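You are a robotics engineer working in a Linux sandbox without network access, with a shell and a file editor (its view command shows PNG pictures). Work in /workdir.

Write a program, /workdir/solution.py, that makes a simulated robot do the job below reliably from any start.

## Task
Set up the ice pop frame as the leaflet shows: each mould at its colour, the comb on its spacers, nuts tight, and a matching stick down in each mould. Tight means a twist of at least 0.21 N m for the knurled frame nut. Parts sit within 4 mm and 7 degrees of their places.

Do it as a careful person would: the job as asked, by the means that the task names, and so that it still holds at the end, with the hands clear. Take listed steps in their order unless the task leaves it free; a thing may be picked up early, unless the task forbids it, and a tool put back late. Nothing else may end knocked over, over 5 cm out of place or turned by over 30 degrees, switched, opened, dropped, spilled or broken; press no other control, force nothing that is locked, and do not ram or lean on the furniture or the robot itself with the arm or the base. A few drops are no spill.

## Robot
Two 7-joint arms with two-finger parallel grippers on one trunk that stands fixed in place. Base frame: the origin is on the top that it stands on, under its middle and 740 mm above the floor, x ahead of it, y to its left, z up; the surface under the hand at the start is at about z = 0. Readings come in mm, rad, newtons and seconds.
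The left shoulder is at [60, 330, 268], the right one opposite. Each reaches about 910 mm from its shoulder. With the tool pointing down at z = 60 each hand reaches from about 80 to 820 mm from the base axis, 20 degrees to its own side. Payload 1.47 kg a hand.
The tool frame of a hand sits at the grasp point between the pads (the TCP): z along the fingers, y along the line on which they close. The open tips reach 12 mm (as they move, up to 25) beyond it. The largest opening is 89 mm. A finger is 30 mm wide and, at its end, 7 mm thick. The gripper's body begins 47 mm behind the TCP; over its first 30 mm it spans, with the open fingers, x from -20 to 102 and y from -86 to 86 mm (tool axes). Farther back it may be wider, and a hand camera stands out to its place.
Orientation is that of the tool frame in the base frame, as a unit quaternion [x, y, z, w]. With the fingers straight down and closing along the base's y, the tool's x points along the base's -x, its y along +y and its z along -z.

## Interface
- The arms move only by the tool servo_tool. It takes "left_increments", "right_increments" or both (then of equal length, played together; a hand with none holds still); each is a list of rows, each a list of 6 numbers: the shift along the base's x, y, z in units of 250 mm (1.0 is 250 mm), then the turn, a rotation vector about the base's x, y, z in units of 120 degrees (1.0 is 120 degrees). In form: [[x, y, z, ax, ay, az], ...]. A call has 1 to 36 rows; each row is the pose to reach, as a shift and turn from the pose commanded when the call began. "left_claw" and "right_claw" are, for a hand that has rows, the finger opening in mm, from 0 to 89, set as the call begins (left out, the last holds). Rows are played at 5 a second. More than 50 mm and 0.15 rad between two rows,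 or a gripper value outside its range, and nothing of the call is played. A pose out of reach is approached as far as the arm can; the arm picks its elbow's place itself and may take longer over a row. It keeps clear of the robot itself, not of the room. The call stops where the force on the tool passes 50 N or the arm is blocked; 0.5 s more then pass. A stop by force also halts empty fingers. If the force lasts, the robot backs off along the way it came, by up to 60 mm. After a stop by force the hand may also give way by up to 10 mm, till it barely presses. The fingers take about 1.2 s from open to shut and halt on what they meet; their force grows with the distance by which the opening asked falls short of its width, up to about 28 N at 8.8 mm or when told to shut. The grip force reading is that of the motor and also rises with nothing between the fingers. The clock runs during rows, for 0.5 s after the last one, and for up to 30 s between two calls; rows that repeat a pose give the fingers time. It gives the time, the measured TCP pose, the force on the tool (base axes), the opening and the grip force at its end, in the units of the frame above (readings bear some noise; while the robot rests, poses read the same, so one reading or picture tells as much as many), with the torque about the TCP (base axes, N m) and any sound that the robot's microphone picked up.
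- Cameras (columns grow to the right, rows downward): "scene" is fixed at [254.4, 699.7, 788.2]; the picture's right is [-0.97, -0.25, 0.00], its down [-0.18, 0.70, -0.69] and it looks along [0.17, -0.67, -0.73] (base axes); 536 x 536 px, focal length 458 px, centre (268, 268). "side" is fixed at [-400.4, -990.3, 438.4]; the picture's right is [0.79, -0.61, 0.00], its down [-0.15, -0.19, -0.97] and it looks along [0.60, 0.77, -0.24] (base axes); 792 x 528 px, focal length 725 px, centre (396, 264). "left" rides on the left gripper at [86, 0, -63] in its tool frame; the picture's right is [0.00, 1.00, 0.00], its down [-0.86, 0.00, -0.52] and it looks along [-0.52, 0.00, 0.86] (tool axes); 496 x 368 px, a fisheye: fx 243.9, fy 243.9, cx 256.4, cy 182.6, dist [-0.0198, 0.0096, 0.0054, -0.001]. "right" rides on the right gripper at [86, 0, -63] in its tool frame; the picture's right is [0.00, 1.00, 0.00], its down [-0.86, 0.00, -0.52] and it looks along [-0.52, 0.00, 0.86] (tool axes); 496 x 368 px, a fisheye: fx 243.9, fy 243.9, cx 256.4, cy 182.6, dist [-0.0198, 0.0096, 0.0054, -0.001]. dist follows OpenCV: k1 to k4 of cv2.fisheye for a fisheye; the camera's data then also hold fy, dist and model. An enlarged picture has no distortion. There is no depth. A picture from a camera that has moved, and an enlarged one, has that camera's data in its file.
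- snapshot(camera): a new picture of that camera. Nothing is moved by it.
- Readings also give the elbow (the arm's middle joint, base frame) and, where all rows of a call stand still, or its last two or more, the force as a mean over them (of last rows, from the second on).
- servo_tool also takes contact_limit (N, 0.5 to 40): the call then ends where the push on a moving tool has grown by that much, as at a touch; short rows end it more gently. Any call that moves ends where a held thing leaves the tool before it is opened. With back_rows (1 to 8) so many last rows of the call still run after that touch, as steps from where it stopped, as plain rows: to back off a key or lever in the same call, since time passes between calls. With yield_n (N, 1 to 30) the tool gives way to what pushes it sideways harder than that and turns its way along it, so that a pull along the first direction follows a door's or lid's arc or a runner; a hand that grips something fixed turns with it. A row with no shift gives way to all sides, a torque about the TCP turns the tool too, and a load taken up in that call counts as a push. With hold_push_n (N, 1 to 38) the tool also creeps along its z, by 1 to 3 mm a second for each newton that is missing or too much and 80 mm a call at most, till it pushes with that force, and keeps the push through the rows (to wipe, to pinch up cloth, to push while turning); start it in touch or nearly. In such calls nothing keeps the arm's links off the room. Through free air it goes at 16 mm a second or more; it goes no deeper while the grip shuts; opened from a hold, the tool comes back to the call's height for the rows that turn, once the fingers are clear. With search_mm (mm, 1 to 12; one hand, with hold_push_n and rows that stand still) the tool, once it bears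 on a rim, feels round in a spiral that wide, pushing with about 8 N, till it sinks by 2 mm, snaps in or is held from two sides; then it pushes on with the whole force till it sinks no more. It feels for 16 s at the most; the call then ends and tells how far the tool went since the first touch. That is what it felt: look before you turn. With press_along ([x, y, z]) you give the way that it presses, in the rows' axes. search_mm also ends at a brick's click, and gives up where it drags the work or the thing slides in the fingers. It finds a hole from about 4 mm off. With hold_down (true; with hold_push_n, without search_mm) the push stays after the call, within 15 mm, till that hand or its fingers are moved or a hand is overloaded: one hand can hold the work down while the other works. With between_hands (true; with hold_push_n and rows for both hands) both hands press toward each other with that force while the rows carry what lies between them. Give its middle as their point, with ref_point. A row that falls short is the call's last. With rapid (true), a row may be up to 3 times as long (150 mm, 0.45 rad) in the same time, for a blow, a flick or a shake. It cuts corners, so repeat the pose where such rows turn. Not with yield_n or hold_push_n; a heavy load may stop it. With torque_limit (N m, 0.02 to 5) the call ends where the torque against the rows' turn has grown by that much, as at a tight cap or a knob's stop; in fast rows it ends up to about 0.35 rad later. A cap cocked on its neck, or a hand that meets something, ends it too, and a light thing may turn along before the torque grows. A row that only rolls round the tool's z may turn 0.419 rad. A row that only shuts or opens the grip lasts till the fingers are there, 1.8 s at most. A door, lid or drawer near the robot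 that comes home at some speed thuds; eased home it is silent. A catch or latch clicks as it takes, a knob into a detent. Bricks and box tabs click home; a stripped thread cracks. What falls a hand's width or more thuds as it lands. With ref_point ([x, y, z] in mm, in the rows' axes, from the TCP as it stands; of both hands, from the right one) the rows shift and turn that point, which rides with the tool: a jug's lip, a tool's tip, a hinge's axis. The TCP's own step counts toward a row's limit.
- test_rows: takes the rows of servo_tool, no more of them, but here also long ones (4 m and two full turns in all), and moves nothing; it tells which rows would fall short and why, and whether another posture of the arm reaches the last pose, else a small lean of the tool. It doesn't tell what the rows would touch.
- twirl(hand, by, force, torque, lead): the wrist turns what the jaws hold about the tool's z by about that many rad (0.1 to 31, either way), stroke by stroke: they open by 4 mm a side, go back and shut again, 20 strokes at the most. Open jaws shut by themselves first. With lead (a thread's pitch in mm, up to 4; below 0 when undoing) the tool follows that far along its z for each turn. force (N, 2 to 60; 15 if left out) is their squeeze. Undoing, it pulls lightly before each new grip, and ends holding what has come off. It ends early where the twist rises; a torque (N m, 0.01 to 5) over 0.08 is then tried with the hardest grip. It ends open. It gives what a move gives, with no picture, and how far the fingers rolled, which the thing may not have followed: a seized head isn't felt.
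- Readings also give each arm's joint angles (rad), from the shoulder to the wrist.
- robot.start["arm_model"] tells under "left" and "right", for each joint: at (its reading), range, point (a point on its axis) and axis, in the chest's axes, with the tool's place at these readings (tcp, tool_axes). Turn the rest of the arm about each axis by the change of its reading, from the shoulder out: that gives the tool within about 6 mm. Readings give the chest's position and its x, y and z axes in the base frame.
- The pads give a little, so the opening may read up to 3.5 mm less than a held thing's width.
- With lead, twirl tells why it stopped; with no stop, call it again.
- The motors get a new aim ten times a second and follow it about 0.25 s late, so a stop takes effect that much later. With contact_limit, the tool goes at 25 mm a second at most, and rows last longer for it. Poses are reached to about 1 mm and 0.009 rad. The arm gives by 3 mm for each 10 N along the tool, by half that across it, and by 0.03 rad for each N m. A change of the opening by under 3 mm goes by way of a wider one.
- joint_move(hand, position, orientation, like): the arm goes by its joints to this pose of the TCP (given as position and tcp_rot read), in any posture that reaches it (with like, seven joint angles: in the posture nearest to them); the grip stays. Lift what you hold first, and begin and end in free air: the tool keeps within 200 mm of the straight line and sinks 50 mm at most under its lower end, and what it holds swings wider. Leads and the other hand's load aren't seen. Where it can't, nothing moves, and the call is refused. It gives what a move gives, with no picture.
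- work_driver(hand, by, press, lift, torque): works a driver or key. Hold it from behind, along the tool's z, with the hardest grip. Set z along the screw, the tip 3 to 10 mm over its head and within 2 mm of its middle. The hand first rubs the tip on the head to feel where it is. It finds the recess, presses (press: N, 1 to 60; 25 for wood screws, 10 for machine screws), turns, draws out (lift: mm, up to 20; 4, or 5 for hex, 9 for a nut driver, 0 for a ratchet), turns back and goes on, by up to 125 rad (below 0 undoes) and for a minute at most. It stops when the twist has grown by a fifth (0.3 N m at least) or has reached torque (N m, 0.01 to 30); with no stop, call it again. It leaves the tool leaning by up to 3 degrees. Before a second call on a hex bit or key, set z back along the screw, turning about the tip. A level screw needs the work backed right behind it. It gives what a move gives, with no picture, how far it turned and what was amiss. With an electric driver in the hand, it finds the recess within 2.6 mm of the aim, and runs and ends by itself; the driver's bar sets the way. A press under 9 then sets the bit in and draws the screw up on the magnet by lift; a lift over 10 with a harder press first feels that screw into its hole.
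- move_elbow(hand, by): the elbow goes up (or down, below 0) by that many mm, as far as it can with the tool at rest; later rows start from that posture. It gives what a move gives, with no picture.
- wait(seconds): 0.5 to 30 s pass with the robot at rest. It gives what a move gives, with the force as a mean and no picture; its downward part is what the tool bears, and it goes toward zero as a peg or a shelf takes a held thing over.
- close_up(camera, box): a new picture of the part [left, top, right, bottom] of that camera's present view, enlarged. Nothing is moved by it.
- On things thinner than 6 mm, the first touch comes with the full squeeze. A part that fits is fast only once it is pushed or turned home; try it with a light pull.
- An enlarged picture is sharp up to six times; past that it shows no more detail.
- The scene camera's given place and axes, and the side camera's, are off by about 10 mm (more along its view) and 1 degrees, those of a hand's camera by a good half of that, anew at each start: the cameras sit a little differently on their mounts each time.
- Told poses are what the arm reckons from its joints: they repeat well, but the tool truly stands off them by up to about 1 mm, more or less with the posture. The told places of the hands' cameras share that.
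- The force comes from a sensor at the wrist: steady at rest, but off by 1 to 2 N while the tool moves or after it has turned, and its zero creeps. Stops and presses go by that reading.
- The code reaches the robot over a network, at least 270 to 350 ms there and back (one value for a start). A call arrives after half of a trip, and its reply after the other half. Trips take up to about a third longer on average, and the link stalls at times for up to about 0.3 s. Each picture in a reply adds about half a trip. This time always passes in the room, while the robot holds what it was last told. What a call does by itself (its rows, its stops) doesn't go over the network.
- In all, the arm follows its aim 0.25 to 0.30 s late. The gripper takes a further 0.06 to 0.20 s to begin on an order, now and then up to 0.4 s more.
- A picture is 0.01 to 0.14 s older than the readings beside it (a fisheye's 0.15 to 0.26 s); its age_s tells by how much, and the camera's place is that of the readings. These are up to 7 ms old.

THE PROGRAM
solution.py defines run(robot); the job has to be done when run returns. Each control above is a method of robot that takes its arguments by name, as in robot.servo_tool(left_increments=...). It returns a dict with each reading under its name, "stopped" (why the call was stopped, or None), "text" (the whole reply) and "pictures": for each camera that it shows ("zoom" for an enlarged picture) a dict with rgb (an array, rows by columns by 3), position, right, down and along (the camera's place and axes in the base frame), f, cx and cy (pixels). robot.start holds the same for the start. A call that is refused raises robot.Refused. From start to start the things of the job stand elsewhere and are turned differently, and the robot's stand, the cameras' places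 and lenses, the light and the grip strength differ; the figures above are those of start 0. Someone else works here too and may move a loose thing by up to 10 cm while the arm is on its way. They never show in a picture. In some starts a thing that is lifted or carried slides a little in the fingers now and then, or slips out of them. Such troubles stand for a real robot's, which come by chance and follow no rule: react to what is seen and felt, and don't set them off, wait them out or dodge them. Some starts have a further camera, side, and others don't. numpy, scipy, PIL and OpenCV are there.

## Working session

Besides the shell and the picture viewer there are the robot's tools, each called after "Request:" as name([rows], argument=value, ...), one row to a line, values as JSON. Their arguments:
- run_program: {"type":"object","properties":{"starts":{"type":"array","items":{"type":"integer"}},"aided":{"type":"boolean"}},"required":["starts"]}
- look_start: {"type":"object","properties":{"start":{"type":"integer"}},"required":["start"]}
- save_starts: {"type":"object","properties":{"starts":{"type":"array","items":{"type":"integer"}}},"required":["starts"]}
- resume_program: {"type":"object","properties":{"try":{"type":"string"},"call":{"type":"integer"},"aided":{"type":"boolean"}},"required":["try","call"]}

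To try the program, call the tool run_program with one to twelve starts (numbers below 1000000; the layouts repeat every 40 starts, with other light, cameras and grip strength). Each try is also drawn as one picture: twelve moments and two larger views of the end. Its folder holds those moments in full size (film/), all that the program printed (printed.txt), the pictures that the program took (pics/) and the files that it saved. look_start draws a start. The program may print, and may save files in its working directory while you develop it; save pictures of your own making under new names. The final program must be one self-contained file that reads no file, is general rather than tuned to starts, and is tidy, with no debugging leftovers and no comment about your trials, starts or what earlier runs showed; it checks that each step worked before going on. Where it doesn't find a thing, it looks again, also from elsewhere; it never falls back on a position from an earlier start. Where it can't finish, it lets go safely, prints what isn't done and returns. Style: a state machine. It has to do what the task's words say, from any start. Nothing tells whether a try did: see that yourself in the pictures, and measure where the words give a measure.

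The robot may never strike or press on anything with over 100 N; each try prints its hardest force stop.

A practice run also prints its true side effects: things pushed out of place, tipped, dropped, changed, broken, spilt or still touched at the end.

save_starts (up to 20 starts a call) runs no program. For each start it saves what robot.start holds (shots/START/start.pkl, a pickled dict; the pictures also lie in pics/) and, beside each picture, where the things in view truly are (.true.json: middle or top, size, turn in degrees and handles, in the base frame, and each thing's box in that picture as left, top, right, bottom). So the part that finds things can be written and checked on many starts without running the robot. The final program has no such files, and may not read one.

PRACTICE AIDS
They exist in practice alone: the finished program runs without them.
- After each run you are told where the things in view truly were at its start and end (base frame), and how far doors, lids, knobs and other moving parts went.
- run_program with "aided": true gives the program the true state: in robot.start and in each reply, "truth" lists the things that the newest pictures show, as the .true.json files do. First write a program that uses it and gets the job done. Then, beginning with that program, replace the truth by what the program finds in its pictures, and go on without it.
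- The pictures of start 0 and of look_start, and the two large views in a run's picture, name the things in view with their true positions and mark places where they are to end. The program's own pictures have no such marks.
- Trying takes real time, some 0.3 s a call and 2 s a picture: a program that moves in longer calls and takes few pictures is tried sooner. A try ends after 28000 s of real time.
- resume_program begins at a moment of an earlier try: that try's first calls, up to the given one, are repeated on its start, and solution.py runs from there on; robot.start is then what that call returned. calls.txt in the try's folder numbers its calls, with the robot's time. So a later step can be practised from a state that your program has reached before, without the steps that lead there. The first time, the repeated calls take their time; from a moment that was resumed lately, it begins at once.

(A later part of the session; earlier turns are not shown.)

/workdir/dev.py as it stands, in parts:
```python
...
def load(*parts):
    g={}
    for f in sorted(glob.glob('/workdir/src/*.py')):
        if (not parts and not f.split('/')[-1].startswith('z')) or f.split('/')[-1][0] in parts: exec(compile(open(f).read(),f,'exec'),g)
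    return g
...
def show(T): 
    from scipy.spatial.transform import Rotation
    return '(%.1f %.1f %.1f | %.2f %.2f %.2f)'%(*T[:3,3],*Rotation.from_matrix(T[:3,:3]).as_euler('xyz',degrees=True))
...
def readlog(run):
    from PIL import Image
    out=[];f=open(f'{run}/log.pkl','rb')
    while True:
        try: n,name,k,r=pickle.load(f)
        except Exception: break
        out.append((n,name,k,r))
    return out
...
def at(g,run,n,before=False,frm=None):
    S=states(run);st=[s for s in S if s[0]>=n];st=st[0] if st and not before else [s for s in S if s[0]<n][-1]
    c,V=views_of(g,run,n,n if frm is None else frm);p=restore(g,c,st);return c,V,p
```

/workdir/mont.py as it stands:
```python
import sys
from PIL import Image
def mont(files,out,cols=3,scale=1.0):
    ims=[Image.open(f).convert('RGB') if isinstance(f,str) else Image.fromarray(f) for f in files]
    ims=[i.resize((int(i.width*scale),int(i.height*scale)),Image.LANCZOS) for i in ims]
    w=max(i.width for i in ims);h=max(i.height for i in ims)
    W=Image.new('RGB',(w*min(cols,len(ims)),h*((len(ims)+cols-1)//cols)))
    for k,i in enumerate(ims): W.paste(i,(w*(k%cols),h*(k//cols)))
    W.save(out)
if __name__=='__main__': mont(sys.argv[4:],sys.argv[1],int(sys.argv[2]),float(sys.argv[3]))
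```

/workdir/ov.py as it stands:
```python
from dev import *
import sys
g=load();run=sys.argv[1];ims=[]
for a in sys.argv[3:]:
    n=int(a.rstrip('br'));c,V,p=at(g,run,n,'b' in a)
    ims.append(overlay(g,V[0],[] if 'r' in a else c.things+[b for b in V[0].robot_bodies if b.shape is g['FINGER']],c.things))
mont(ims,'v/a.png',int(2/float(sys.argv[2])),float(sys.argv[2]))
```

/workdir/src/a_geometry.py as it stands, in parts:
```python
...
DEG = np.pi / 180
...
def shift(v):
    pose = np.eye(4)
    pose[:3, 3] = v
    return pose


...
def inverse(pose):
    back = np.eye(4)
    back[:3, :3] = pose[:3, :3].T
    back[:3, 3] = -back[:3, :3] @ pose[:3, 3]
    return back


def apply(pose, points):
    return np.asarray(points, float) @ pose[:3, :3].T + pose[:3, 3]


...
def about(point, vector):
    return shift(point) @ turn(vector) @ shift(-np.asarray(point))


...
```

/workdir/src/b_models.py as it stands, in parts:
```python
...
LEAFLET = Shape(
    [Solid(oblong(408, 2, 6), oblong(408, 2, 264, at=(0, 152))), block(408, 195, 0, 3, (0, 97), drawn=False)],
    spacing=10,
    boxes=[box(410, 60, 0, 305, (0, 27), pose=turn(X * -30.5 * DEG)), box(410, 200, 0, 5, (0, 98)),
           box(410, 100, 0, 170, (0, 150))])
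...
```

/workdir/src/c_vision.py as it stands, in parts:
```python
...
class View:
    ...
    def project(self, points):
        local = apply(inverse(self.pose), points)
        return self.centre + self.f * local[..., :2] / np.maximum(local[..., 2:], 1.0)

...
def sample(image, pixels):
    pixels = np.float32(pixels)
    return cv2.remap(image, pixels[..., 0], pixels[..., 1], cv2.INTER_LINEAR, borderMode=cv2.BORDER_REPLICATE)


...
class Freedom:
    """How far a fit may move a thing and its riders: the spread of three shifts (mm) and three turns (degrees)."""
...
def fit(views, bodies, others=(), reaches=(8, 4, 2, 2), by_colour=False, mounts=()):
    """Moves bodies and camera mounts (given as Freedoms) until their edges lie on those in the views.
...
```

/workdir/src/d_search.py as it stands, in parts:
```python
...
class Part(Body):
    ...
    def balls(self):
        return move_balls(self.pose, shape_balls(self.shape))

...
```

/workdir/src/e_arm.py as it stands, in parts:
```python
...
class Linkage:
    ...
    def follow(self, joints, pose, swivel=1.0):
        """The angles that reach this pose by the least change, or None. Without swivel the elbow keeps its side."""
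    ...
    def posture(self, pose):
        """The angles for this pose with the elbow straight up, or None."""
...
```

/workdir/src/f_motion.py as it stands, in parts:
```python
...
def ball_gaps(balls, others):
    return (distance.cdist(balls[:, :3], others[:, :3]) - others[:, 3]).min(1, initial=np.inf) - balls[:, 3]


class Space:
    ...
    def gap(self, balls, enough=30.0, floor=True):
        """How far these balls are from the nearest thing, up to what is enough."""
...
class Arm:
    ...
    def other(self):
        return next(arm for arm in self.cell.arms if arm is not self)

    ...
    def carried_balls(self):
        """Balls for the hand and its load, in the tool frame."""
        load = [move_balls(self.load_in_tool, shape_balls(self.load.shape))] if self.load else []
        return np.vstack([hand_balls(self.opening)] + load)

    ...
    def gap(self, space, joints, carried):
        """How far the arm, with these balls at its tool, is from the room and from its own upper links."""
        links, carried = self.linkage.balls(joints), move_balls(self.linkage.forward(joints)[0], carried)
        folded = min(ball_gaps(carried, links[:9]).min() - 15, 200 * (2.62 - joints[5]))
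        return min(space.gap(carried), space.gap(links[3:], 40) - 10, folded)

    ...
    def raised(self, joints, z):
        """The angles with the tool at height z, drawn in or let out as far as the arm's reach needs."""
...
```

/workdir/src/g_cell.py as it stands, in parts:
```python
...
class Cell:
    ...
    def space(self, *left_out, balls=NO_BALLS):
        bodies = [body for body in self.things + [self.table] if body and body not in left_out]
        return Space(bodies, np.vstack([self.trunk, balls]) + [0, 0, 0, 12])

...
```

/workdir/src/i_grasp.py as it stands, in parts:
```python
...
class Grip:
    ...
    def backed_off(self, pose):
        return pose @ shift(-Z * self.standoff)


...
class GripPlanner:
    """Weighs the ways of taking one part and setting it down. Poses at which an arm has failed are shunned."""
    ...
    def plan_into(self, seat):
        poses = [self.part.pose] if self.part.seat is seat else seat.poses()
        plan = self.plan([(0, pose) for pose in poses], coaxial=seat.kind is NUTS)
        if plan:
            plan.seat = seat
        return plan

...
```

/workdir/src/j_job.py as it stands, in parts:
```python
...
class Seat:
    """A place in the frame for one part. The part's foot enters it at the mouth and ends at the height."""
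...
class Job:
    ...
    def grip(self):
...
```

Request:
run_program(starts=[0,11,33])

```text
start 0: the program ran to its end; ended at 401 s after 230 calls; force stops 0; side effects: none; picture: runs/015_start0/film.png
truly, at the start (base frame, mm): ice pop frame middle [396.0, -80.0, 65.0], turned -102.0 degrees; orange pop mould middle [505.0, 233.0, 42.0], turned 9.0 degrees; pink pop mould middle [317.0, 175.0, 50.0], turned -90.0 degrees; green pop mould middle [283.0, 400.0, 13.0], turned -83.0 degrees; orange pop mould middle [317.0, 235.0, 50.0], turned -90.0 degrees; green pop mould middle [403.0, 175.0, 50.0], turned -90.0 degrees; pink pop mould middle [587.0, 281.0, 42.0], turned 158.0 degrees; orange pop stick middle [356.0, -421.0, 62.0], turned -96.0 degrees; pink pop stick middle [421.0, -380.0, 62.0], turned -96.0 degrees; green pop stick middle [416.0, -428.0, 62.0], turned -96.0 degrees; orange pop stick middle [427.0, -332.0, 62.0], turned -96.0 degrees; green pop stick middle [367.0, -326.0, 62.0], turned -96.0 degrees; pink pop stick middle [362.0, -374.0, 62.0], turned -96.0 degrees; stick comb middle [203.0, -82.0, 6.0], turned -86.0 degrees; spacer middle [230.0, 174.0, 11.0], turned -50.0 degrees; spacer middle [274.0, -171.0, 11.0], turned -34.0 degrees
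truly, at the end (base frame, mm): ice pop frame middle [396.0, -80.0, 65.0], turned -102.0 degrees; orange pop mould middle [421.0, 37.0, 52.0], turned 78.0 degrees; pink pop mould middle [373.0, -198.0, 52.0], turned -102.0 degrees; green pop mould middle [402.0, -57.0, 52.0], turned 78.0 degrees; orange pop mould middle [392.0, -103.0, 52.0], turned -102.0 degrees; green pop mould middle [383.0, -151.0, 52.0], turned -102.0 degrees; pink pop mould middle [412.0, -10.0, 52.0], turned 78.0 degrees; orange pop stick middle [356.0, -421.0, 62.0], turned -96.0 degrees; pink pop stick middle [421.0, -380.0, 62.0], turned -96.0 degrees; green pop stick middle [416.0, -428.0, 62.0], turned -96.0 degrees; orange pop stick middle [427.0, -332.0, 62.0], turned -96.0 degrees; green pop stick middle [367.0, -326.0, 62.0], turned -96.0 degrees; pink pop stick middle [362.0, -374.0, 62.0], turned -96.0 degrees; stick comb middle [203.0, -82.0, 6.0], turned -86.0 degrees; spacer middle [432.0, 86.0, 91.0], turned -76.0 degrees; spacer middle [362.0, -246.0, 91.0], turned -24.0 degrees
Trouble in 'carry': stopped in row 14 (left hand): the held thing left the tool; the commanded pose is now the measured one
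Trouble in 'lower': the white spacer didn't go down
Trouble in 'recover': there is no place to set the white spacer down
Trouble in 'recover': there is no place to set the white spacer down
Trouble in 'recover': there is no place to set the white spacer down
Trouble in 'recover': there is no place to set the white spacer down
Trouble in 'recover': there is no place to set the white spacer down
Trouble in 'recover': there is no place to set the white spacer down
Trouble in 'recover': there is no place to set the white spacer down
Trouble in 'recover': there is no place to set the white spacer down
Trouble in 'recover': there is no place to set the white spacer down
Trouble in 'recover': there is no place to set the white spacer down
Trouble in 'recover': there is no place to set the white spacer down
Trouble in 'recover': there is no place to set the white spacer down
Trouble in 'recover': there is no place to set the white spacer down
Not done: white spacer at +170 mm, blue comb at +0 mm, yellow nut at -170 mm, yellow nut at +170 mm, orange stick at -120 mm, orange stick at +24 mm, pink stick at -72 mm, pink stick at +120 mm, green stick at -24 mm, green stick at +72 mm
t 401.2 calls 230

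start 11: the program ran to its end; ended at 527 s after 330 calls; force stops 0; side effects: none; picture: runs/015_start11/film.png
truly, at the start (base frame, mm): ice pop frame middle [348.0, 64.0, 65.0], turned -90.0 degrees; orange pop mould middle [415.0, 393.0, 50.0], turned -73.0 degrees; pink pop mould middle [351.0, 311.0, 50.0], turned -73.0 degrees; green pop mould middle [315.0, 425.0, 50.0], turned -73.0 degrees; orange pop mould middle [333.0, 368.0, 50.0], turned -73.0 degrees; green pop mould middle [466.0, 160.0, 42.0], turned 177.0 degrees; pink pop mould middle [397.0, 451.0, 50.0], turned -73.0 degrees; orange pop stick middle [321.0, -318.0, 62.0], turned -95.0 degrees; pink pop stick middle [385.0, -276.0, 62.0], turned -95.0 degrees; green pop stick middle [381.0, -324.0, 62.0], turned -95.0 degrees; orange pop stick middle [389.0, -228.0, 62.0], turned -95.0 degrees; green pop stick middle [330.0, -223.0, 62.0], turned -95.0 degrees; pink pop stick middle [325.0, -271.0, 62.0], turned -95.0 degrees; stick comb middle [254.0, 59.0, 6.0], turned -91.0 degrees; spacer middle [235.0, 275.0, 11.0], turned -177.0 degrees; spacer middle [188.0, -154.0, 11.0], turned -73.0 degrees
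truly, at the end (base frame, mm): ice pop frame middle [348.0, 64.0, 65.0], turned -90.0 degrees; orange pop mould middle [350.0, 183.0, 52.0], turned -90.0 degrees; pink pop mould middle [350.0, -57.0, 52.0], turned -90.0 degrees; green pop mould middle [350.0, 87.0, 52.0], turned -90.0 degrees; orange pop mould middle [349.0, 39.0, 52.0], turned -90.0 degrees; green pop mould middle [350.0, -9.0, 52.0], turned 90.0 degrees; pink pop mould middle [350.0, 135.0, 52.0], turned -90.0 degrees; orange pop stick middle [321.0, -318.0, 62.0], turned -95.0 degrees; pink pop stick middle [385.0, -276.0, 62.0], turned -95.0 degrees; green pop stick middle [381.0, -324.0, 62.0], turned -95.0 degrees; orange pop stick middle [389.0, -228.0, 62.0], turned -95.0 degrees; green pop stick middle [330.0, -223.0, 62.0], turned -95.0 degrees; pink pop stick middle [325.0, -271.0, 62.0], turned -95.0 degrees; stick comb middle [269.0, 60.0, 6.0], turned -92.0 degrees; spacer middle [350.0, 234.0, 91.0], turned -175.0 degrees; spacer middle [350.0, -106.0, 91.0], turned -66.0 degrees
Trouble in 'approach': right hand would fall short: row 31, 32, 33, 34 (row 31: the arm would meet the other arm; short by 25.0 mm and 0.0 rad; no clear posture reaches the last pose from here; it does with the tool turned by [0.105, 0.244, 0.0] rad about the base axes)
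Trouble in 'approach': right hand would fall short: row 31, 32, 33, 34 (row 31: the arm would meet the other arm; short by 35.0 mm and 0.0 rad; no clear posture reaches the last pose from here; it does with the tool turned by [0.07, 0.262, 0.0] rad about the base axes)
Trouble in 'approach': right hand would fall short: row 31, 32, 33, 34 (row 31: the arm would meet the other arm; short by 26.0 mm and 0.0 rad; no clear posture reaches the last pose from here; it does with the tool turned by [0.122, 0.227, 0.0] rad about the base axes)
Trouble in 'approach': right hand would fall short: row 30, 31, 32, 33, 34 (row 30: the arm would meet the other arm; short by 28.0 mm and 0.0 rad; no clear posture reaches the last pose from here; it does with the tool turned by [0.367, 0.384, 0.0] rad about the base axes)
Trouble in 'approach': right hand would fall short: row 31, 32, 33 (row 31: the arm would meet the other arm; short by 43.0 mm and 0.0 rad; no clear posture reaches the last pose from here; it does with the tool turned by [0.175, 0.192, 0.0] rad about the base axes)
Trouble in 'grip': the blue comb isn't between the fingers
Trouble in 'choose': the blue comb can't be gripped as it seems to lie
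Trouble in 'choose': the blue comb can't be gripped as it seems to lie
Trouble in 'choose': the blue comb can't be gripped as it seems to lie
Trouble in 'choose': the blue comb can't be gripped as it seems to lie
Trouble in 'choose': the blue comb can't be gripped as it seems to lie
Trouble in 'choose': the blue comb can't be gripped as it seems to lie
Not done: blue comb at +0 mm, yellow nut at -170 mm, yellow nut at +170 mm, orange stick at -120 mm, orange stick at +24 mm, pink stick at -72 mm, pink stick at +120 mm, green stick at -24 mm, green stick at +72 mm
t 526.8 calls 330

start 33: the program ran to its end; ended at 504 s after 318 calls; force stops 0; side effects: none; picture: runs/015_start33/film.png
truly, at the start (base frame, mm): ice pop frame middle [291.0, 153.0, 65.0], turned -133.0 degrees; orange pop mould middle [557.0, 341.0, 50.0], turned -135.0 degrees; pink pop mould middle [401.0, 467.0, 13.0], turned 109.0 degrees; green pop mould middle [689.0, 373.0, 42.0], turned -64.0 degrees; orange pop mould middle [496.0, 402.0, 50.0], turned -135.0 degrees; green pop mould middle [482.0, 211.0, 42.0], turned -17.0 degrees; pink pop mould middle [635.0, 265.0, 42.0], turned 102.0 degrees; orange pop stick middle [83.0, -160.0, 62.0], turned -129.0 degrees; pink pop stick middle [160.0, -160.0, 62.0], turned -129.0 degrees; green pop stick middle [130.0, -197.0, 62.0], turned -129.0 degrees; orange pop stick middle [190.0, -123.0, 62.0], turned -129.0 degrees; green pop stick middle [144.0, -85.0, 62.0], turned -129.0 degrees; pink pop stick middle [113.0, -122.0, 62.0], turned -129.0 degrees; stick comb middle [202.0, 195.0, 6.0], turned -133.0 degrees; spacer middle [209.0, 426.0, 11.0], turned -125.0 degrees; spacer middle [97.0, 199.0, 11.0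], turned -152.0 degrees
truly, at the end (base frame, mm): ice pop frame middle [291.0, 153.0, 65.0], turned -133.0 degrees; orange pop mould middle [276.0, 135.0, 52.0], turned -133.0 degrees; pink pop mould middle [211.0, 65.0, 52.0], turned -133.0 degrees; green pop mould middle [309.0, 170.0, 52.0], turned -133.0 degrees; orange pop mould middle [375.0, 239.0, 52.0], turned -133.0 degrees; green pop mould middle [243.0, 100.0, 52.0], turned 47.0 degrees; pink pop mould middle [342.0, 205.0, 52.0], turned 47.0 degrees; orange pop stick middle [83.0, -160.0, 62.0], turned -129.0 degrees; pink pop stick middle [160.0, -160.0, 62.0], turned -129.0 degrees; green pop stick middle [130.0, -197.0, 62.0], turned -129.0 degrees; orange pop stick middle [190.0, -123.0, 62.0], turned -129.0 degrees; green pop stick middle [144.0, -85.0, 62.0], turned -129.0 degrees; pink pop stick middle [113.0, -122.0, 62.0], turned -129.0 degrees; stick comb middle [202.0, 195.0, 6.0], turned -133.0 degrees; spacer middle [409.0, 276.0, 91.0], turned -135.0 degrees; spacer middle [176.0, 29.0, 91.0], turned -167.0 degrees
Trouble in 'lower': the white spacer didn't go down
Trouble in 'approach': no free way for the right arm
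Trouble in 'approach': no free way for the right arm
Trouble in 'approach': no free way for the right arm
Trouble in 'approach': no free way for the right arm
Trouble in 'approach': no free way for the right arm
Trouble in 'approach': no free way for the right arm
Trouble in 'approach': no free way for the right arm
Trouble in 'approach': no free way for the right arm
Trouble in 'approach': no free way for the right arm
Trouble in 'approach': no free way for the right arm
Trouble in 'approach': no free way for the right arm
Trouble in 'approach': no free way for the right arm
Not done: blue comb at +0 mm, yellow nut at -170 mm, yellow nut at +170 mm, orange stick at -120 mm, orange stick at +24 mm, pink stick at -72 mm, pink stick at +120 mm, green stick at -24 mm, green stick at +72 mm
t 503.6 calls 318
```

```bash
cd /workdir && grep -n -B7 -A9 TROUBLE runs/015_start0/notes.txt | cut -d- -f2- | head -36 | cut -c1-170; echo; grep -B6 -A22 "TROUBLE lower" runs/015_start33/notes.txt | cut -c1-170; grep -B4 -A2 "TROUBLE grip" runs/015_start11/notes.txt | cut -c1-170;  grep -m1 -B2  "TROUBLE app" runs/015_start11/notes.txt | cut -c1-170;  grep -m1 -B2  "TROUBLE app" runs/015_start33/notes.txt | cut -c1-170
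```

```text
 60   113   lower [-0.2 0.2 -0.3|0.2 -0.0 -0.0] [0.3 0.2 0.3] [-0.02  0.05 -0.01]
 63   116     frame True [-0.2 0.1 -0.0|-0.0 0.0 -0.1] 0.95 397
 63   116     refit orange mould [-0.4 -0.4 0.0|-0.3 0.2 0.0] 1.02
 63   116 == orange mould (505.2 232.8 0.0|-0.0 0.0 8.0) left w56/70 p0 r0 cost 2.1 -> orange mould at -120 mm cpu 0.0
 67   121     refit orange mould [0.1 -0.1 -0.0|-0.0 0.0 0.6] 0.92
 69   127   grip 56.1 [0.  0.2 0.6]
 74   137 stopped servo_tool stopped in row 14 (left hand): the held thing left the tool; the commanded pose is now the measured one
14: 74   137 TROUBLE carry stopped in row 14 (left hand): the held thing left the tool; the commanded pose is now the measured one
 85   151     frame True [0.5 0.7 0.7|0.0 -0.0 0.1] 0.82 3321
 85   151   recover cpu 1.0
 85   151 == orange mould (492.2 176.7 0.0|0.0 -0.0 25.9) left w56/70 p0 r0 cost 1.2 -> orange mould at -120 mm cpu 0.0
 89   156     refit orange mould [0.4 -0.2 0.0|-0.0 -0.0 0.9] 0.89
 91   162   grip 56.1 [-0.2  0.5  0.6]
 96   168     load [-0.2 -0.5 1.1|0.1 -0.9 -0.0] 0.88 288
 96   168     frame True [0.3 -0.4 -0.3|-0.0 0.0 0.0] 0.96 272
 98   176   lower [0.4 0.5 0.2|0.2 0.1 0.1] [0.8 2.7 0.7] [ 0.12 -0.02  0.01]
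101   179     frame True [0.2 0.0 -0.6|-0.0 0.0 0.0] 0.97 305
-
201   342     refit white spacer [0.7 0.3 0.9|0.4 0.4 0.5] 0.97
201   342 == white spacer (274.6 -170.7 0.0|-0.0 0.0 69.4) left w20/34 p0 r0 cost 1.8 -> white spacer at +170 mm cpu 0.1
205   350     refit white spacer [-0.8 -0.5 0.0|0.0 -0.0 0.0] 0.91
207   355   grip 19.0 [-0.1 -0.1  0. ]
212   359     load [-0.7 -0.5 0.6|-0.0 -1.2 -0.0] 0.77 119
212   359     frame True [0.3 -1.3 0.2|0.0 -0.0 -0.2] 0.58 329
214   364 stopped servo_tool stopped in row 9 (left hand): the force on the tool changed by as much as was asked; the commanded pose now lies on the row's line, as far al
77:214   364 TROUBLE lower the white spacer didn't go down
78:215   366 TROUBLE recover there is no place to set the white spacer down
79:216   369 TROUBLE recover there is no place to set the white spacer down
80:217   371 TROUBLE recover there is no place to set the white spacer down
81:218   374 TROUBLE recover there is no place to set the white spacer down
82:219   376 TROUBLE recover there is no place to set the white spacer down
83:220   378 TROUBLE recover there is no place to set the white spacer down
84:221   381 TROUBLE recover there is no place to set the white spacer down
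85:222   383 TROUBLE recover there is no place to set the white spacer down
86:223   386 TROUBLE recover there is no place to set the white spacer down
87:224   388 TROUBLE recover there is no place to set the white spacer down

137   251 == white spacer (210.2 425.9 0.0|-0.0 0.0 86.2) left w20/34 p-10 r0 cost 3.5 -> white spacer at -170 mm cpu 0.3
141   255     refit white spacer [-1.2 0.5 0.0|0.0 -0.0 -0.0] 0.98
143   260   grip 20.0 [0.  0.  0.2]
148   265     load [6.1 -0.8 -8.4|-0.0 -4.7 -0.0] 0.74 116
148   265     frame True [0.2 0.0 -0.2|0.0 -0.0 0.1] 0.79 398
150   269 stopped servo_tool stopped in row 4 (left hand): the force on the tool changed by as much as was asked; the commanded pose now lies on the row's line, as far al
150   269 TROUBLE lower the white spacer didn't go down
151   271   recover cpu 0.0
156   276     load [-6.2 -0.1 7.4|-0.0 5.9 -0.0] 0.91 117
158   280   lower [0.6 -0.5 0.6|-0.0 0.0 0.0] [-0.2 -0.1  2.9] [-0.01  0.05  0.01]
161   282     refit white spacer [-0.4 -0.8 0.0|0.0 -0.0 -0.0] 0.98
161   282 == white spacer (330.9 431.2 0.0|-0.0 -0.0 90.0) left w20/34 p0 r0 cost 0.9 -> white spacer at -170 mm cpu 0.1
165   286     refit white spacer [0.8 0.1 0.0|-0.0 -0.0 0.0] 0.94
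167   291   grip 20.0 [ 0.   0.  -0.2]
172   296     load [0.3 -0.8 -0.7|0.1 -0.1 0.0] 0.94 120
172   296     frame True [1.1 0.4 0.4|0.0 -0.0 0.0] 0.79 329
174   303   lower [0.6 -0.2 0.5|0.2 -0.0 0.2] [-0.6  0.1  2.5] [ 0.01  0.03 -0.01]
177   306     frame True [0.1 0.0 0.3|-0.0 -0.0 -0.1] 0.97 227
177   306     refit white spacer [0.6 -0.5 1.2|0.2 -0.0 -0.5] 0.99
177   306 == white spacer (98.2 199.0 -0.0|0.0 0.0 -137.1) right w20/34 p0 r0 cost 3.5 -> white spacer at +170 mm cpu 0.1
177   306 TROUBLE approach no free way for the right arm
187   320     frame True [-0.7 -0.8 -0.2|-0.0 -0.0 0.1] 0.70 934
187   320   recover cpu 1.1
187   320 == white spacer (97.4 199.0 0.0|0.0 -0.0 -122.4) right w20/34 p0 r0 cost 3.5 -> white spacer at +170 mm cpu 0.1
187   320 TROUBLE approach no free way for the right arm
196   332     frame True [0.5 -0.1 -0.0|-0.0 -0.0 -0.1] 0.62 951
196   332   recover cpu 0.9
196   332 == white spacer (97.6 198.8 0.0|0.0 -0.0 -60.9) right w20/34 p-10 r0 cost 5.3 -> white spacer at +170 mm cpu 0.2
196   332 TROUBLE approach no free way for the right arm
264   438     refit white spacer [0.8 -0.3 0.5|-0.2 0.0 -0.0] 0.96
264   438 == blue comb (254.6 59.4 -0.0|-0.0 0.0 -91.3) right w36/43 p0 r-12 cost 15.4 -> blue comb at +0 mm cpu 0.1
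268   442     refit blue comb [-0.3 -0.9 -0.0|0.0 -0.0 0.0] 0.94
270   447 stopped servo_tool stopped in row 1 (right hand): the held thing left the tool; the commanded pose is now the measured one
270   447 TROUBLE grip the blue comb isn't between the fingers
282   463     frame True [-0.2 0.5 0.6|0.0 -0.0 0.1] 0.70 1449
282   463   recover cpu 0.9
168   275     refit white spacer [0.3 -0.1 0.1|0.6 0.1 0.8] 0.98
168   275 == white spacer (236.5 276.3 0.0|0.0 0.0 -144.1) right w20/34 p0 r0 cost 2.4 -> white spacer at -170 mm cpu 0.1
173   287 TROUBLE approach right hand would fall short: row 31, 32, 33, 34 (row 31: the arm would meet the other arm; short by 25.0 mm and 0.0 rad; no clear posture reach
177   306     refit white spacer [0.6 -0.5 1.2|0.2 -0.0 -0.5] 0.99
177   306 == white spacer (98.2 199.0 -0.0|0.0 0.0 -137.1) right w20/34 p0 r0 cost 3.5 -> white spacer at +170 mm cpu 0.1
177   306 TROUBLE approach no free way for the right arm
```

```bash
cd /workdir && python3 lg.py runs/015_start0 213 215; python3 lg.py runs/015_start33 149 151; python3 lg.py runs/015_start11 269 271; python3 ov.py runs/015_start0 0.9 212 212r; cp v/a.png v/b.png;  python3 ov.py runs/015_start33 0.9 148 148b; python3 mont.py v/a.png 1 1 v/b.png v/a.png
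```

```text
213 361.3 servo_tool left {} rows 1 err [0.6 0.3 0.8] [0.2 0.1 0. ] pos [361.9, -246.9, 166.9] F [-0.3, 0.1, -0.2] M [-0.01, -0.06, -0.02] g 19.0 28.1 
214 363.8 servo_tool left {'contact_limit': 7} rows 18 err [ 0.6 -0.3 48.2] [ 0.  0. -0.] pos [362.4, -247.2, 158.6] F [0.1, 0.1, 0.1] M [0.02, 0.01, 0.0] g 19.0 27.3 stopped in row 9 (left hand): the force on the tool changed 
215 366.2 wait right {'seconds': 1.5}  pos [334.2, -804.9, 386.3] F [0.0, 0.5, 0.3] M [-0.07, 0.01, 0.0] g 70.0 0.1 
149 267.2 servo_tool left {} rows 1 err [0.8 0.2 1.6] [-0.  -0.1 -0.4] pos [405.3, 272.9, 159.3] F [-0.9, 1.4, 4.6] M [0.11, -0.05, 0.01] g 20.0 27.8 
150 268.8 servo_tool left {'contact_limit': 7} rows 18 err [-0.1 -0.1 56.9] [ 0.1  0.1 -0.1] pos [405.2, 272.6, 159.4] F [0.3, 0.1, 0.2] M [-0.01, 0.0, 0.0] g 20.0 27.5 stopped in row 4 (left hand): the force on the tool changed 
151 271.1 wait right {'seconds': 1.5}  pos [65.0, -472.7, 388.3] F [-2.5, -0.1, 1.7] M [-0.08, -0.28, -0.16] g 88.8 0.2 
269 445.2 servo_tool right {'contact_limit': 5} rows 4 err [ 0.9  0.3 -0.4] [ 0.  -0.1  0.1] pos [249.0, 59.0, 29.6] F [0.1, 0.3, 0.0] M [-0.04, 0.02, -0.01] g 42.9 0.0 
270 447.1 servo_tool right {'right_claw': 0.0} rows 1 err [0.3 1.9 6.7] [ 0.5  0.1 -0.6] pos [249.3, 60.9, 36.3] F [-0.5, -0.7, 0.9] M [-0.02, 0.0, -0.01] g 0.0 18.0 stopped in row 1 (right hand): the held thing left the tool;
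271 449.3 wait right {'seconds': 1.5}  pos [249.4, 61.4, 36.4] F [-0.5, -0.3, 0.7] M [0.0, 0.0, -0.01] g 0.0 17.8 
```

View /workdir/v/a.png

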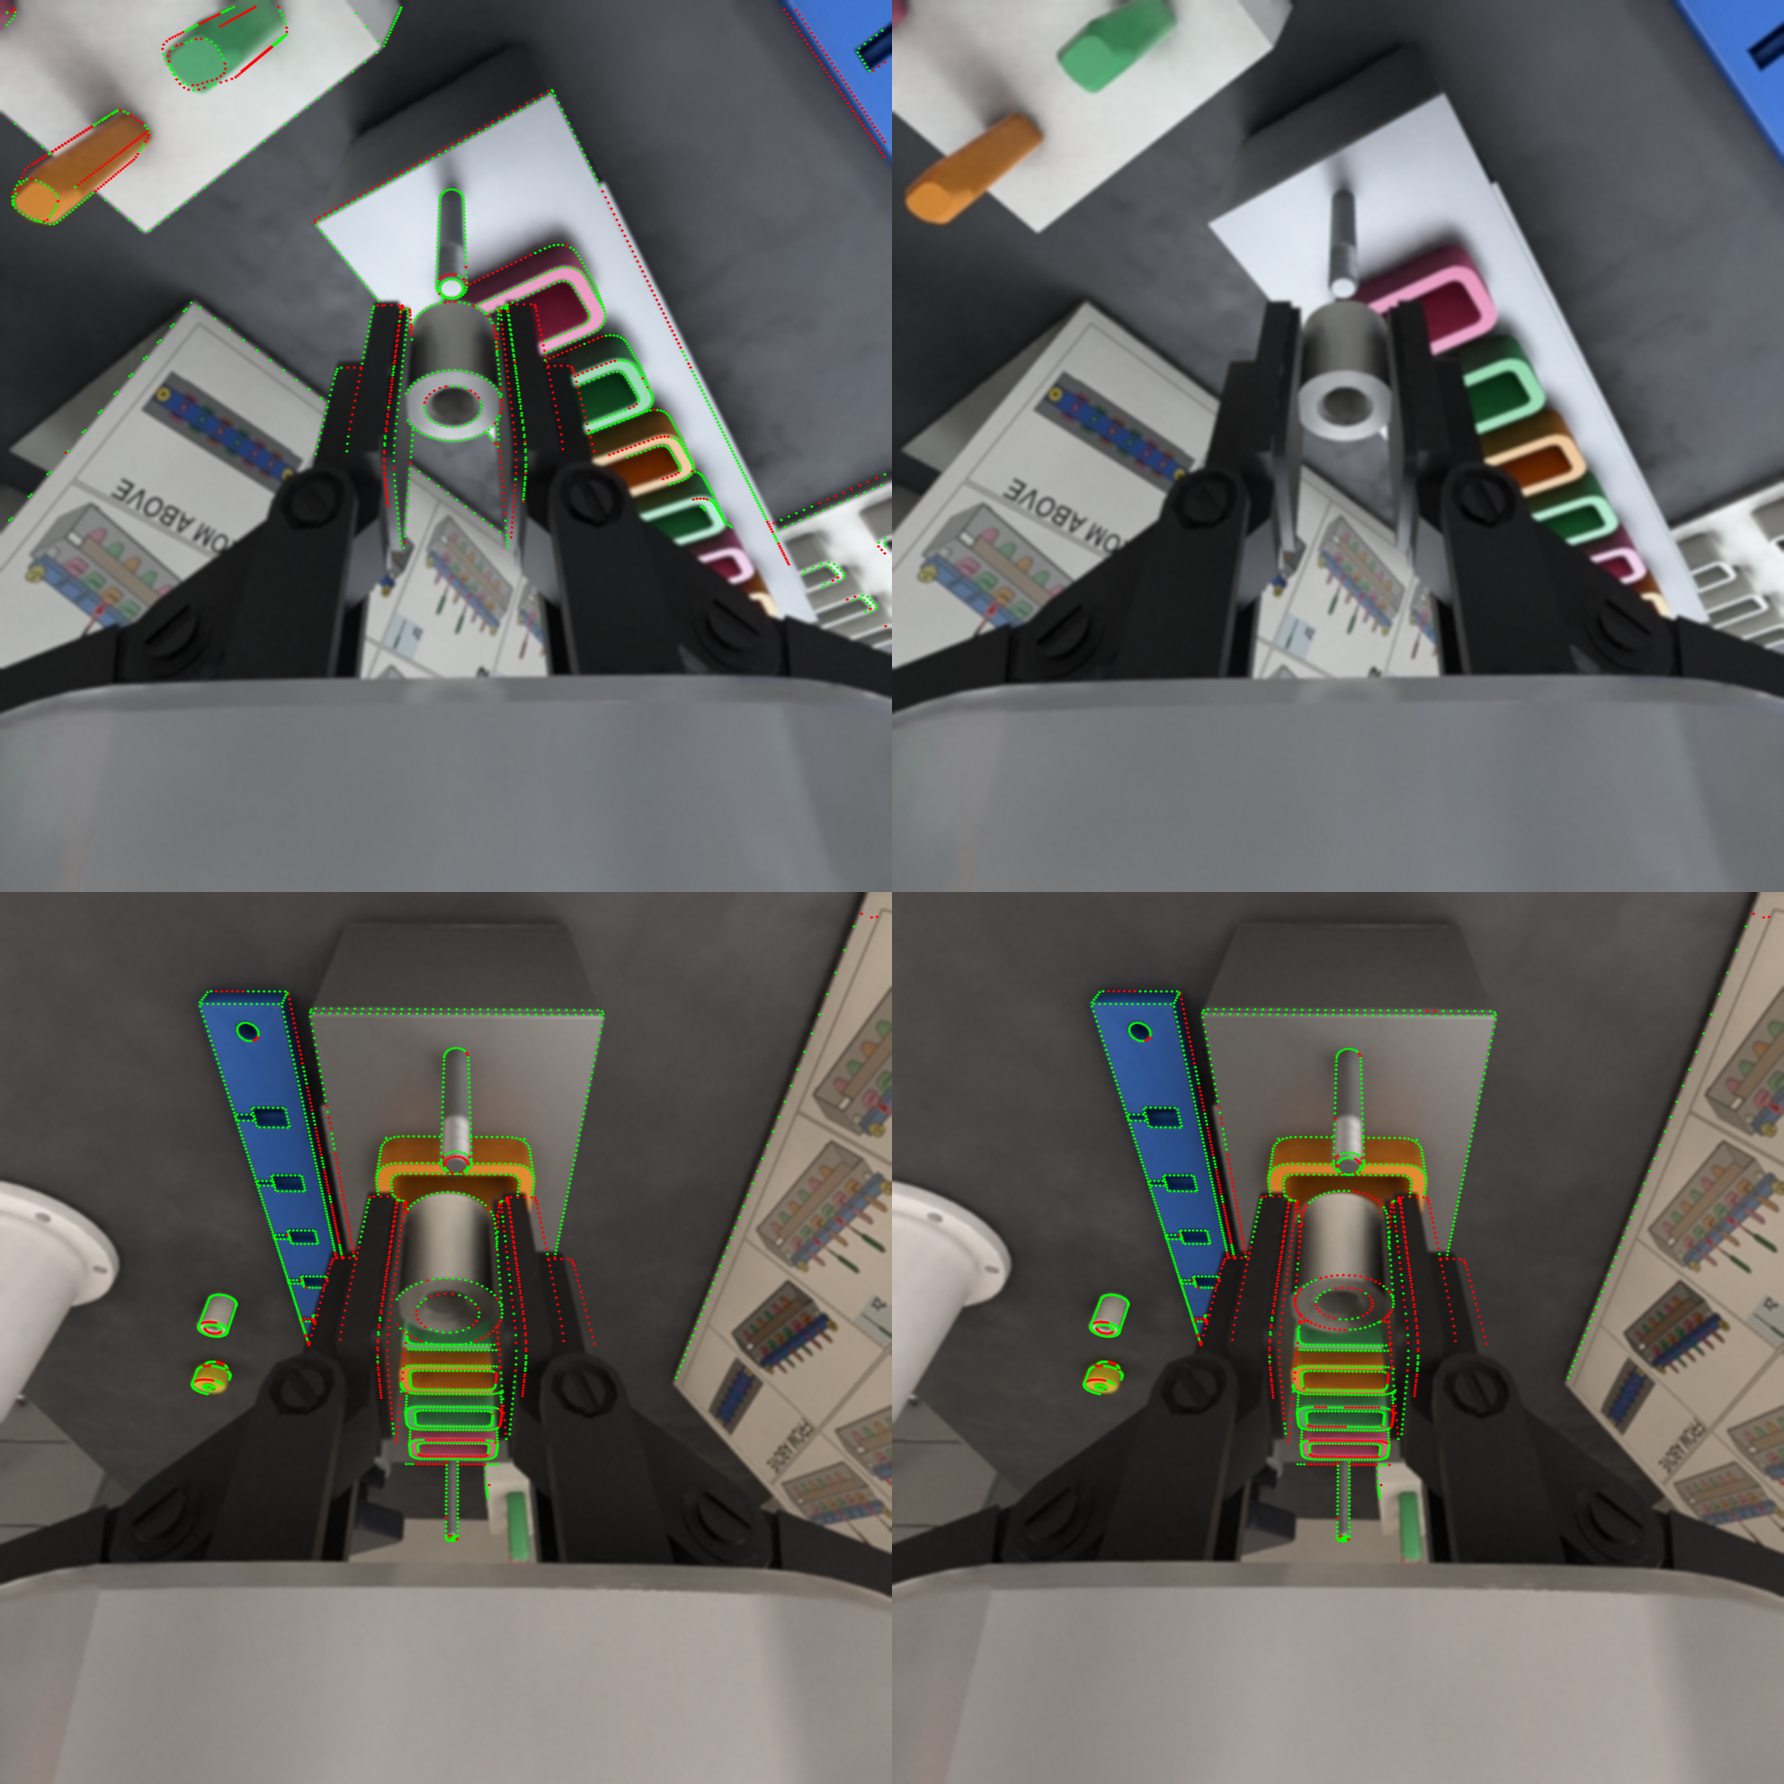

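```bash
cd /workdir && cat > d15.py <<'EOF'
from dev import *
import sys
g=load();globals().update(g)
run=sys.argv[1];L=readlog(run)
for n,name,k,r in L:
    if name=='test_rows' and 'fall short' in r['text']:
        c,V,p=at(g,run,n,True);a=c.arms['right_increments' in k];T0=a.pose;q=a.joints;O=a.other.balls(a.other.joints);print(n,r['text'][:130],np.round(a.other.joints,2))
        first=int(r['text'].split('row ')[1].split(',')[0].split(' ')[0])
        for i,row in enumerate(np.array(k[a.hand+'_increments'])):
            T=shift(row[:3]*250)@about(T0[:3,3],row[3:]*120*DEG)@T0;q=a.linkage.follow(q,T)
            if q is None: print('none',i+1);break
            if first-3<=i<=first+1:
                B=a.balls(q);D=distance.cdist(B[:,:3],O[:,:3])-B[:,3:]-O[:,3];j=np.unravel_index(D.argmin(),D.shape)
                print('  ',i+1,'%.0f'%D.min(),j[0]-len(B) if j[0]>14 else j[0],j[1],np.int32(B[j[0]]),np.int32(O[j[1]]),'trunk %.0f'%ball_gaps(B[3:],c.trunk).min())
EOF
python3 d15.py runs/015_start11 | head -20
cat > d16.py <<'EOF'
from dev import *
g=load();globals().update(g)
c,V,p=at(g,'runs/015_start33',178,True);seat=Seat(c,p.kind,p.colour,170);tr=GripPlanner(c,p,[]).plan_into(seat);a=tr.arm;goal=tr.grip.backed_off(tr.pick)
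e=a.linkage.posture(goal);S=c.space();print(np.round(a.joints,2),np.round(e,2),show(a.pose),show(goal),show(c.table.pose),[show(b.pose) for b in c.things if b.shape is LEAFLET])
print([int(a.gap(S,q,a.carried_balls())) for q in np.linspace(a.joints,e,20)])
for fold in ((-0.5, 2.3), (0.1, 1.5), (-0.1, 2.6)):
    f=np.array([0, fold[0], 0, fold[1], 0, np.pi - sum(fold), 0]);K=[a.joints,f+a.joints*[1,0,0,0,0,0,1],f+e*[1,0,0,0,0,0,1],a.raised(e,400),e]
    print([[int(a.gap(S,q,a.carried_balls())) for q in np.linspace(u,v,8)] for u,v in zip(K,K[1:])])
EOF
python3 d16.py
```

```text
173 right hand would fall short: row 31, 32, 33, 34 (row 31: the arm would meet the other arm; short by 25.0 mm and 0.0 rad; no clear  [-1.38  0.32 -0.49  1.21  0.15  1.64 -0.5 ]
   29 30 -63 1 [205 294 352   5] [133 338 334  52] trunk 86
   30 18 -18 1 [201 320 364   7] [133 338 334  52] trunk 86
   31 10 -16 1 [200 342 342   6] [133 338 334  52] trunk 77
   32 6 -7 0 [156 247 298  20] [128 316 268  55] trunk 60
   33 -3 -7 0 [157 251 258  20] [128 316 268  55] trunk 56
186 right hand would fall short: row 31, 32, 33, 34 (row 31: the arm would meet the other arm; short by 35.0 mm and 0.0 rad; no clear  [-1.72  0.48 -1.09  1.18  0.43  1.71 -2.75]
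   29 44 -7 2 [182 317 414  20] [ 95 398 387  58] trunk 86
   30 16 -7 1 [186 331 376  20] [124 372 330  52] trunk 86
   31 1 -7 1 [190 342 337  20] [124 372 330  52] trunk 77
   32 -4 -7 0 [192 350 298  20] [129 340 268  55] trunk 67
   33 -8 -7 0 [193 354 258  20] [129 340 268  55] trunk 66
201 right hand would fall short: row 31, 32, 33, 34 (row 31: the arm would meet the other arm; short by 26.0 mm and 0.0 rad; no clear  [-1.16  0.4  -0.83  1.18  0.29  1.68 -2.68]
   29 39 14 1 [176 241 342   3] [135 326 332  52] trunk 86
   30 23 14 0 [180 255 304   3] [124 301 268  55] trunk 86
   31 11 14 0 [184 266 266   3] [124 301 268  55] trunk 84
   32 -1 -28 0 [168 263 286   7] [124 301 268  55] trunk 67
   33 -11 -26 0 [158 265 263   6] [124 301 268  55] trunk 61
220 right hand would fall short: row 30, 31, 32, 33, 34 (row 30: the arm would meet the other arm; short by 28.0 mm and 0.0 rad; no cl [-1.04  0.49 -1.08  1.16  0.44  1.72  1.92]
   28 42 -7 2 [220 313 450  20] [131 361 387  58] trunk 86
[-1.09 -0.82 -0.4   2.18  0.05  2.1  -2.36] [ 1.5   0.4   0.    1.98 -0.    0.76 -2.65] (65.0 -472.7 388.3 | 179.98 -27.93 60.21) (98.2 199.0 75.0 | -180.00 0.00 -122.13) (305.0 162.0 0.0 | 0.00 0.00 -46.00) ['(413.2 22.1 -0.0 | 0.00 0.00 -128.67)']
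[30, 4, -37, -78, -112, -136, -149, -149, -138, -113, -87, -53, -28, -12, 26, 30, 30, 18, 8, 18]
[[30, 11, -19, -49, -77, -105, -131, -156], [-156, -149, -114, -42, 30, 30, 30, 30], [30, 30, 30, 30, 30, 30, 30, 30], [30, 30, 6, -3, -13, -7, 2, 18]]
[[30, -1, -50, -101, -155, -210, -265, -318], [-318, -318, -266, -157, -26, 30, 30, 30], [30, 30, 30, 30, 30, 30, 30, 30], [30, 30, 6, -3, -13, -7, 2, 18]]
[[30, -12, -60, -102, -135, -161, -178, -164], [-164, -172, -144, -64, -47, 1, -2, 4], [4, 30, 30, 30, 30, 30, 30, 30], [30, 30, 6, -3, -13, -7, 2, 18]]
```

```bash
cd /workdir && python3 - <<'EOF'
import pickle,numpy as np
for s in (5,21,25,33,36):
    d=pickle.load(open(f'shots/{s}/start.pkl','rb'));print(s,d['left_position'],d['right_position'],d['right_joint angles'])
print(d['arm_model']['right']['range'])
EOF
cat > d17.py <<'EOF'
from dev import *
g=load();globals().update(g);ims=[]
for run,n in (('runs/015_start0',212),('runs/015_start33',148),('runs/013_start0',124),('runs/013_start1',76)):
    c,V,p=at(g,run,n);v=V[0];F=c.frame
    fit([v],[Freedom(F,(4,4,4,0,0,2),riders=c.riders)],c.things,(6,3,2,2));print(show(F.pose),np.int32(apply(inverse(F.pose),v.eye)))
    x0=apply(inverse(F.pose),v.eye)[0]*.6
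    yy,xx=np.meshgrid(np.arange(-52,52,.125),np.arange(-20,20,.25)+x0)
    im=np.uint8(sample(v.rgb,v.project(apply(F.pose,np.dstack([xx,yy,0*xx+80]))))).copy()
    for y in(-47,-46,-45,45): cv2.line(im,(int((y+52)*8),0),(int((y+52)*8),25),(255,0,0))
    ims.append(im)
mont(ims,'v/a.png',1,1.5)
EOF
python3 d17.py
```

```text
5 [391.4, 498.6, 294.0] [386.0, 63.8, 344.8] [0.806, 0.117, 0.079, 1.567, -0.01, 1.457, -2.257]
21 [399.7, 449.5, 345.6] [391.9, 15.2, 377.6] [0.731, 0.017, 0.075, 1.593, -0.002, 1.532, -2.334]
25 [406.6, 487.3, 308.3] [462.0, -12.2, 346.9] [0.48, 0.126, 0.206, 1.552, -0.024, 1.468, -2.456]
33 [387.9, 419.4, 310.5] [317.7, 41.0, 372.5] [0.874, -0.08, 0.084, 1.716, 0.005, 1.506, -2.183]
36 [466.9, 459.5, 286.8] [387.7, 56.5, 351.1] [0.799, 0.103, 0.073, 1.564, -0.007, 1.473, -2.267]
[[-3.05433, 3.05433], [-2.02458, 2.05949], [-3.05433, 3.05433], [-0.05236, 3.15905], [-3.05433, 3.05433], [-1.65806, 3.10669], [-3.05433, 3.05433]]
(397.6 -81.1 0.1 | -0.00 0.00 -102.10) [244 -44 248]
(291.5 152.6 -0.6 | 0.00 0.00 -133.26) [-269    0  233]
(397.3 -80.7 -0.8 | -0.00 -0.00 -101.91) [161   0 262]
(371.8 37.8 -0.6 | -0.00 0.00 -81.04) [115   0 264]
```

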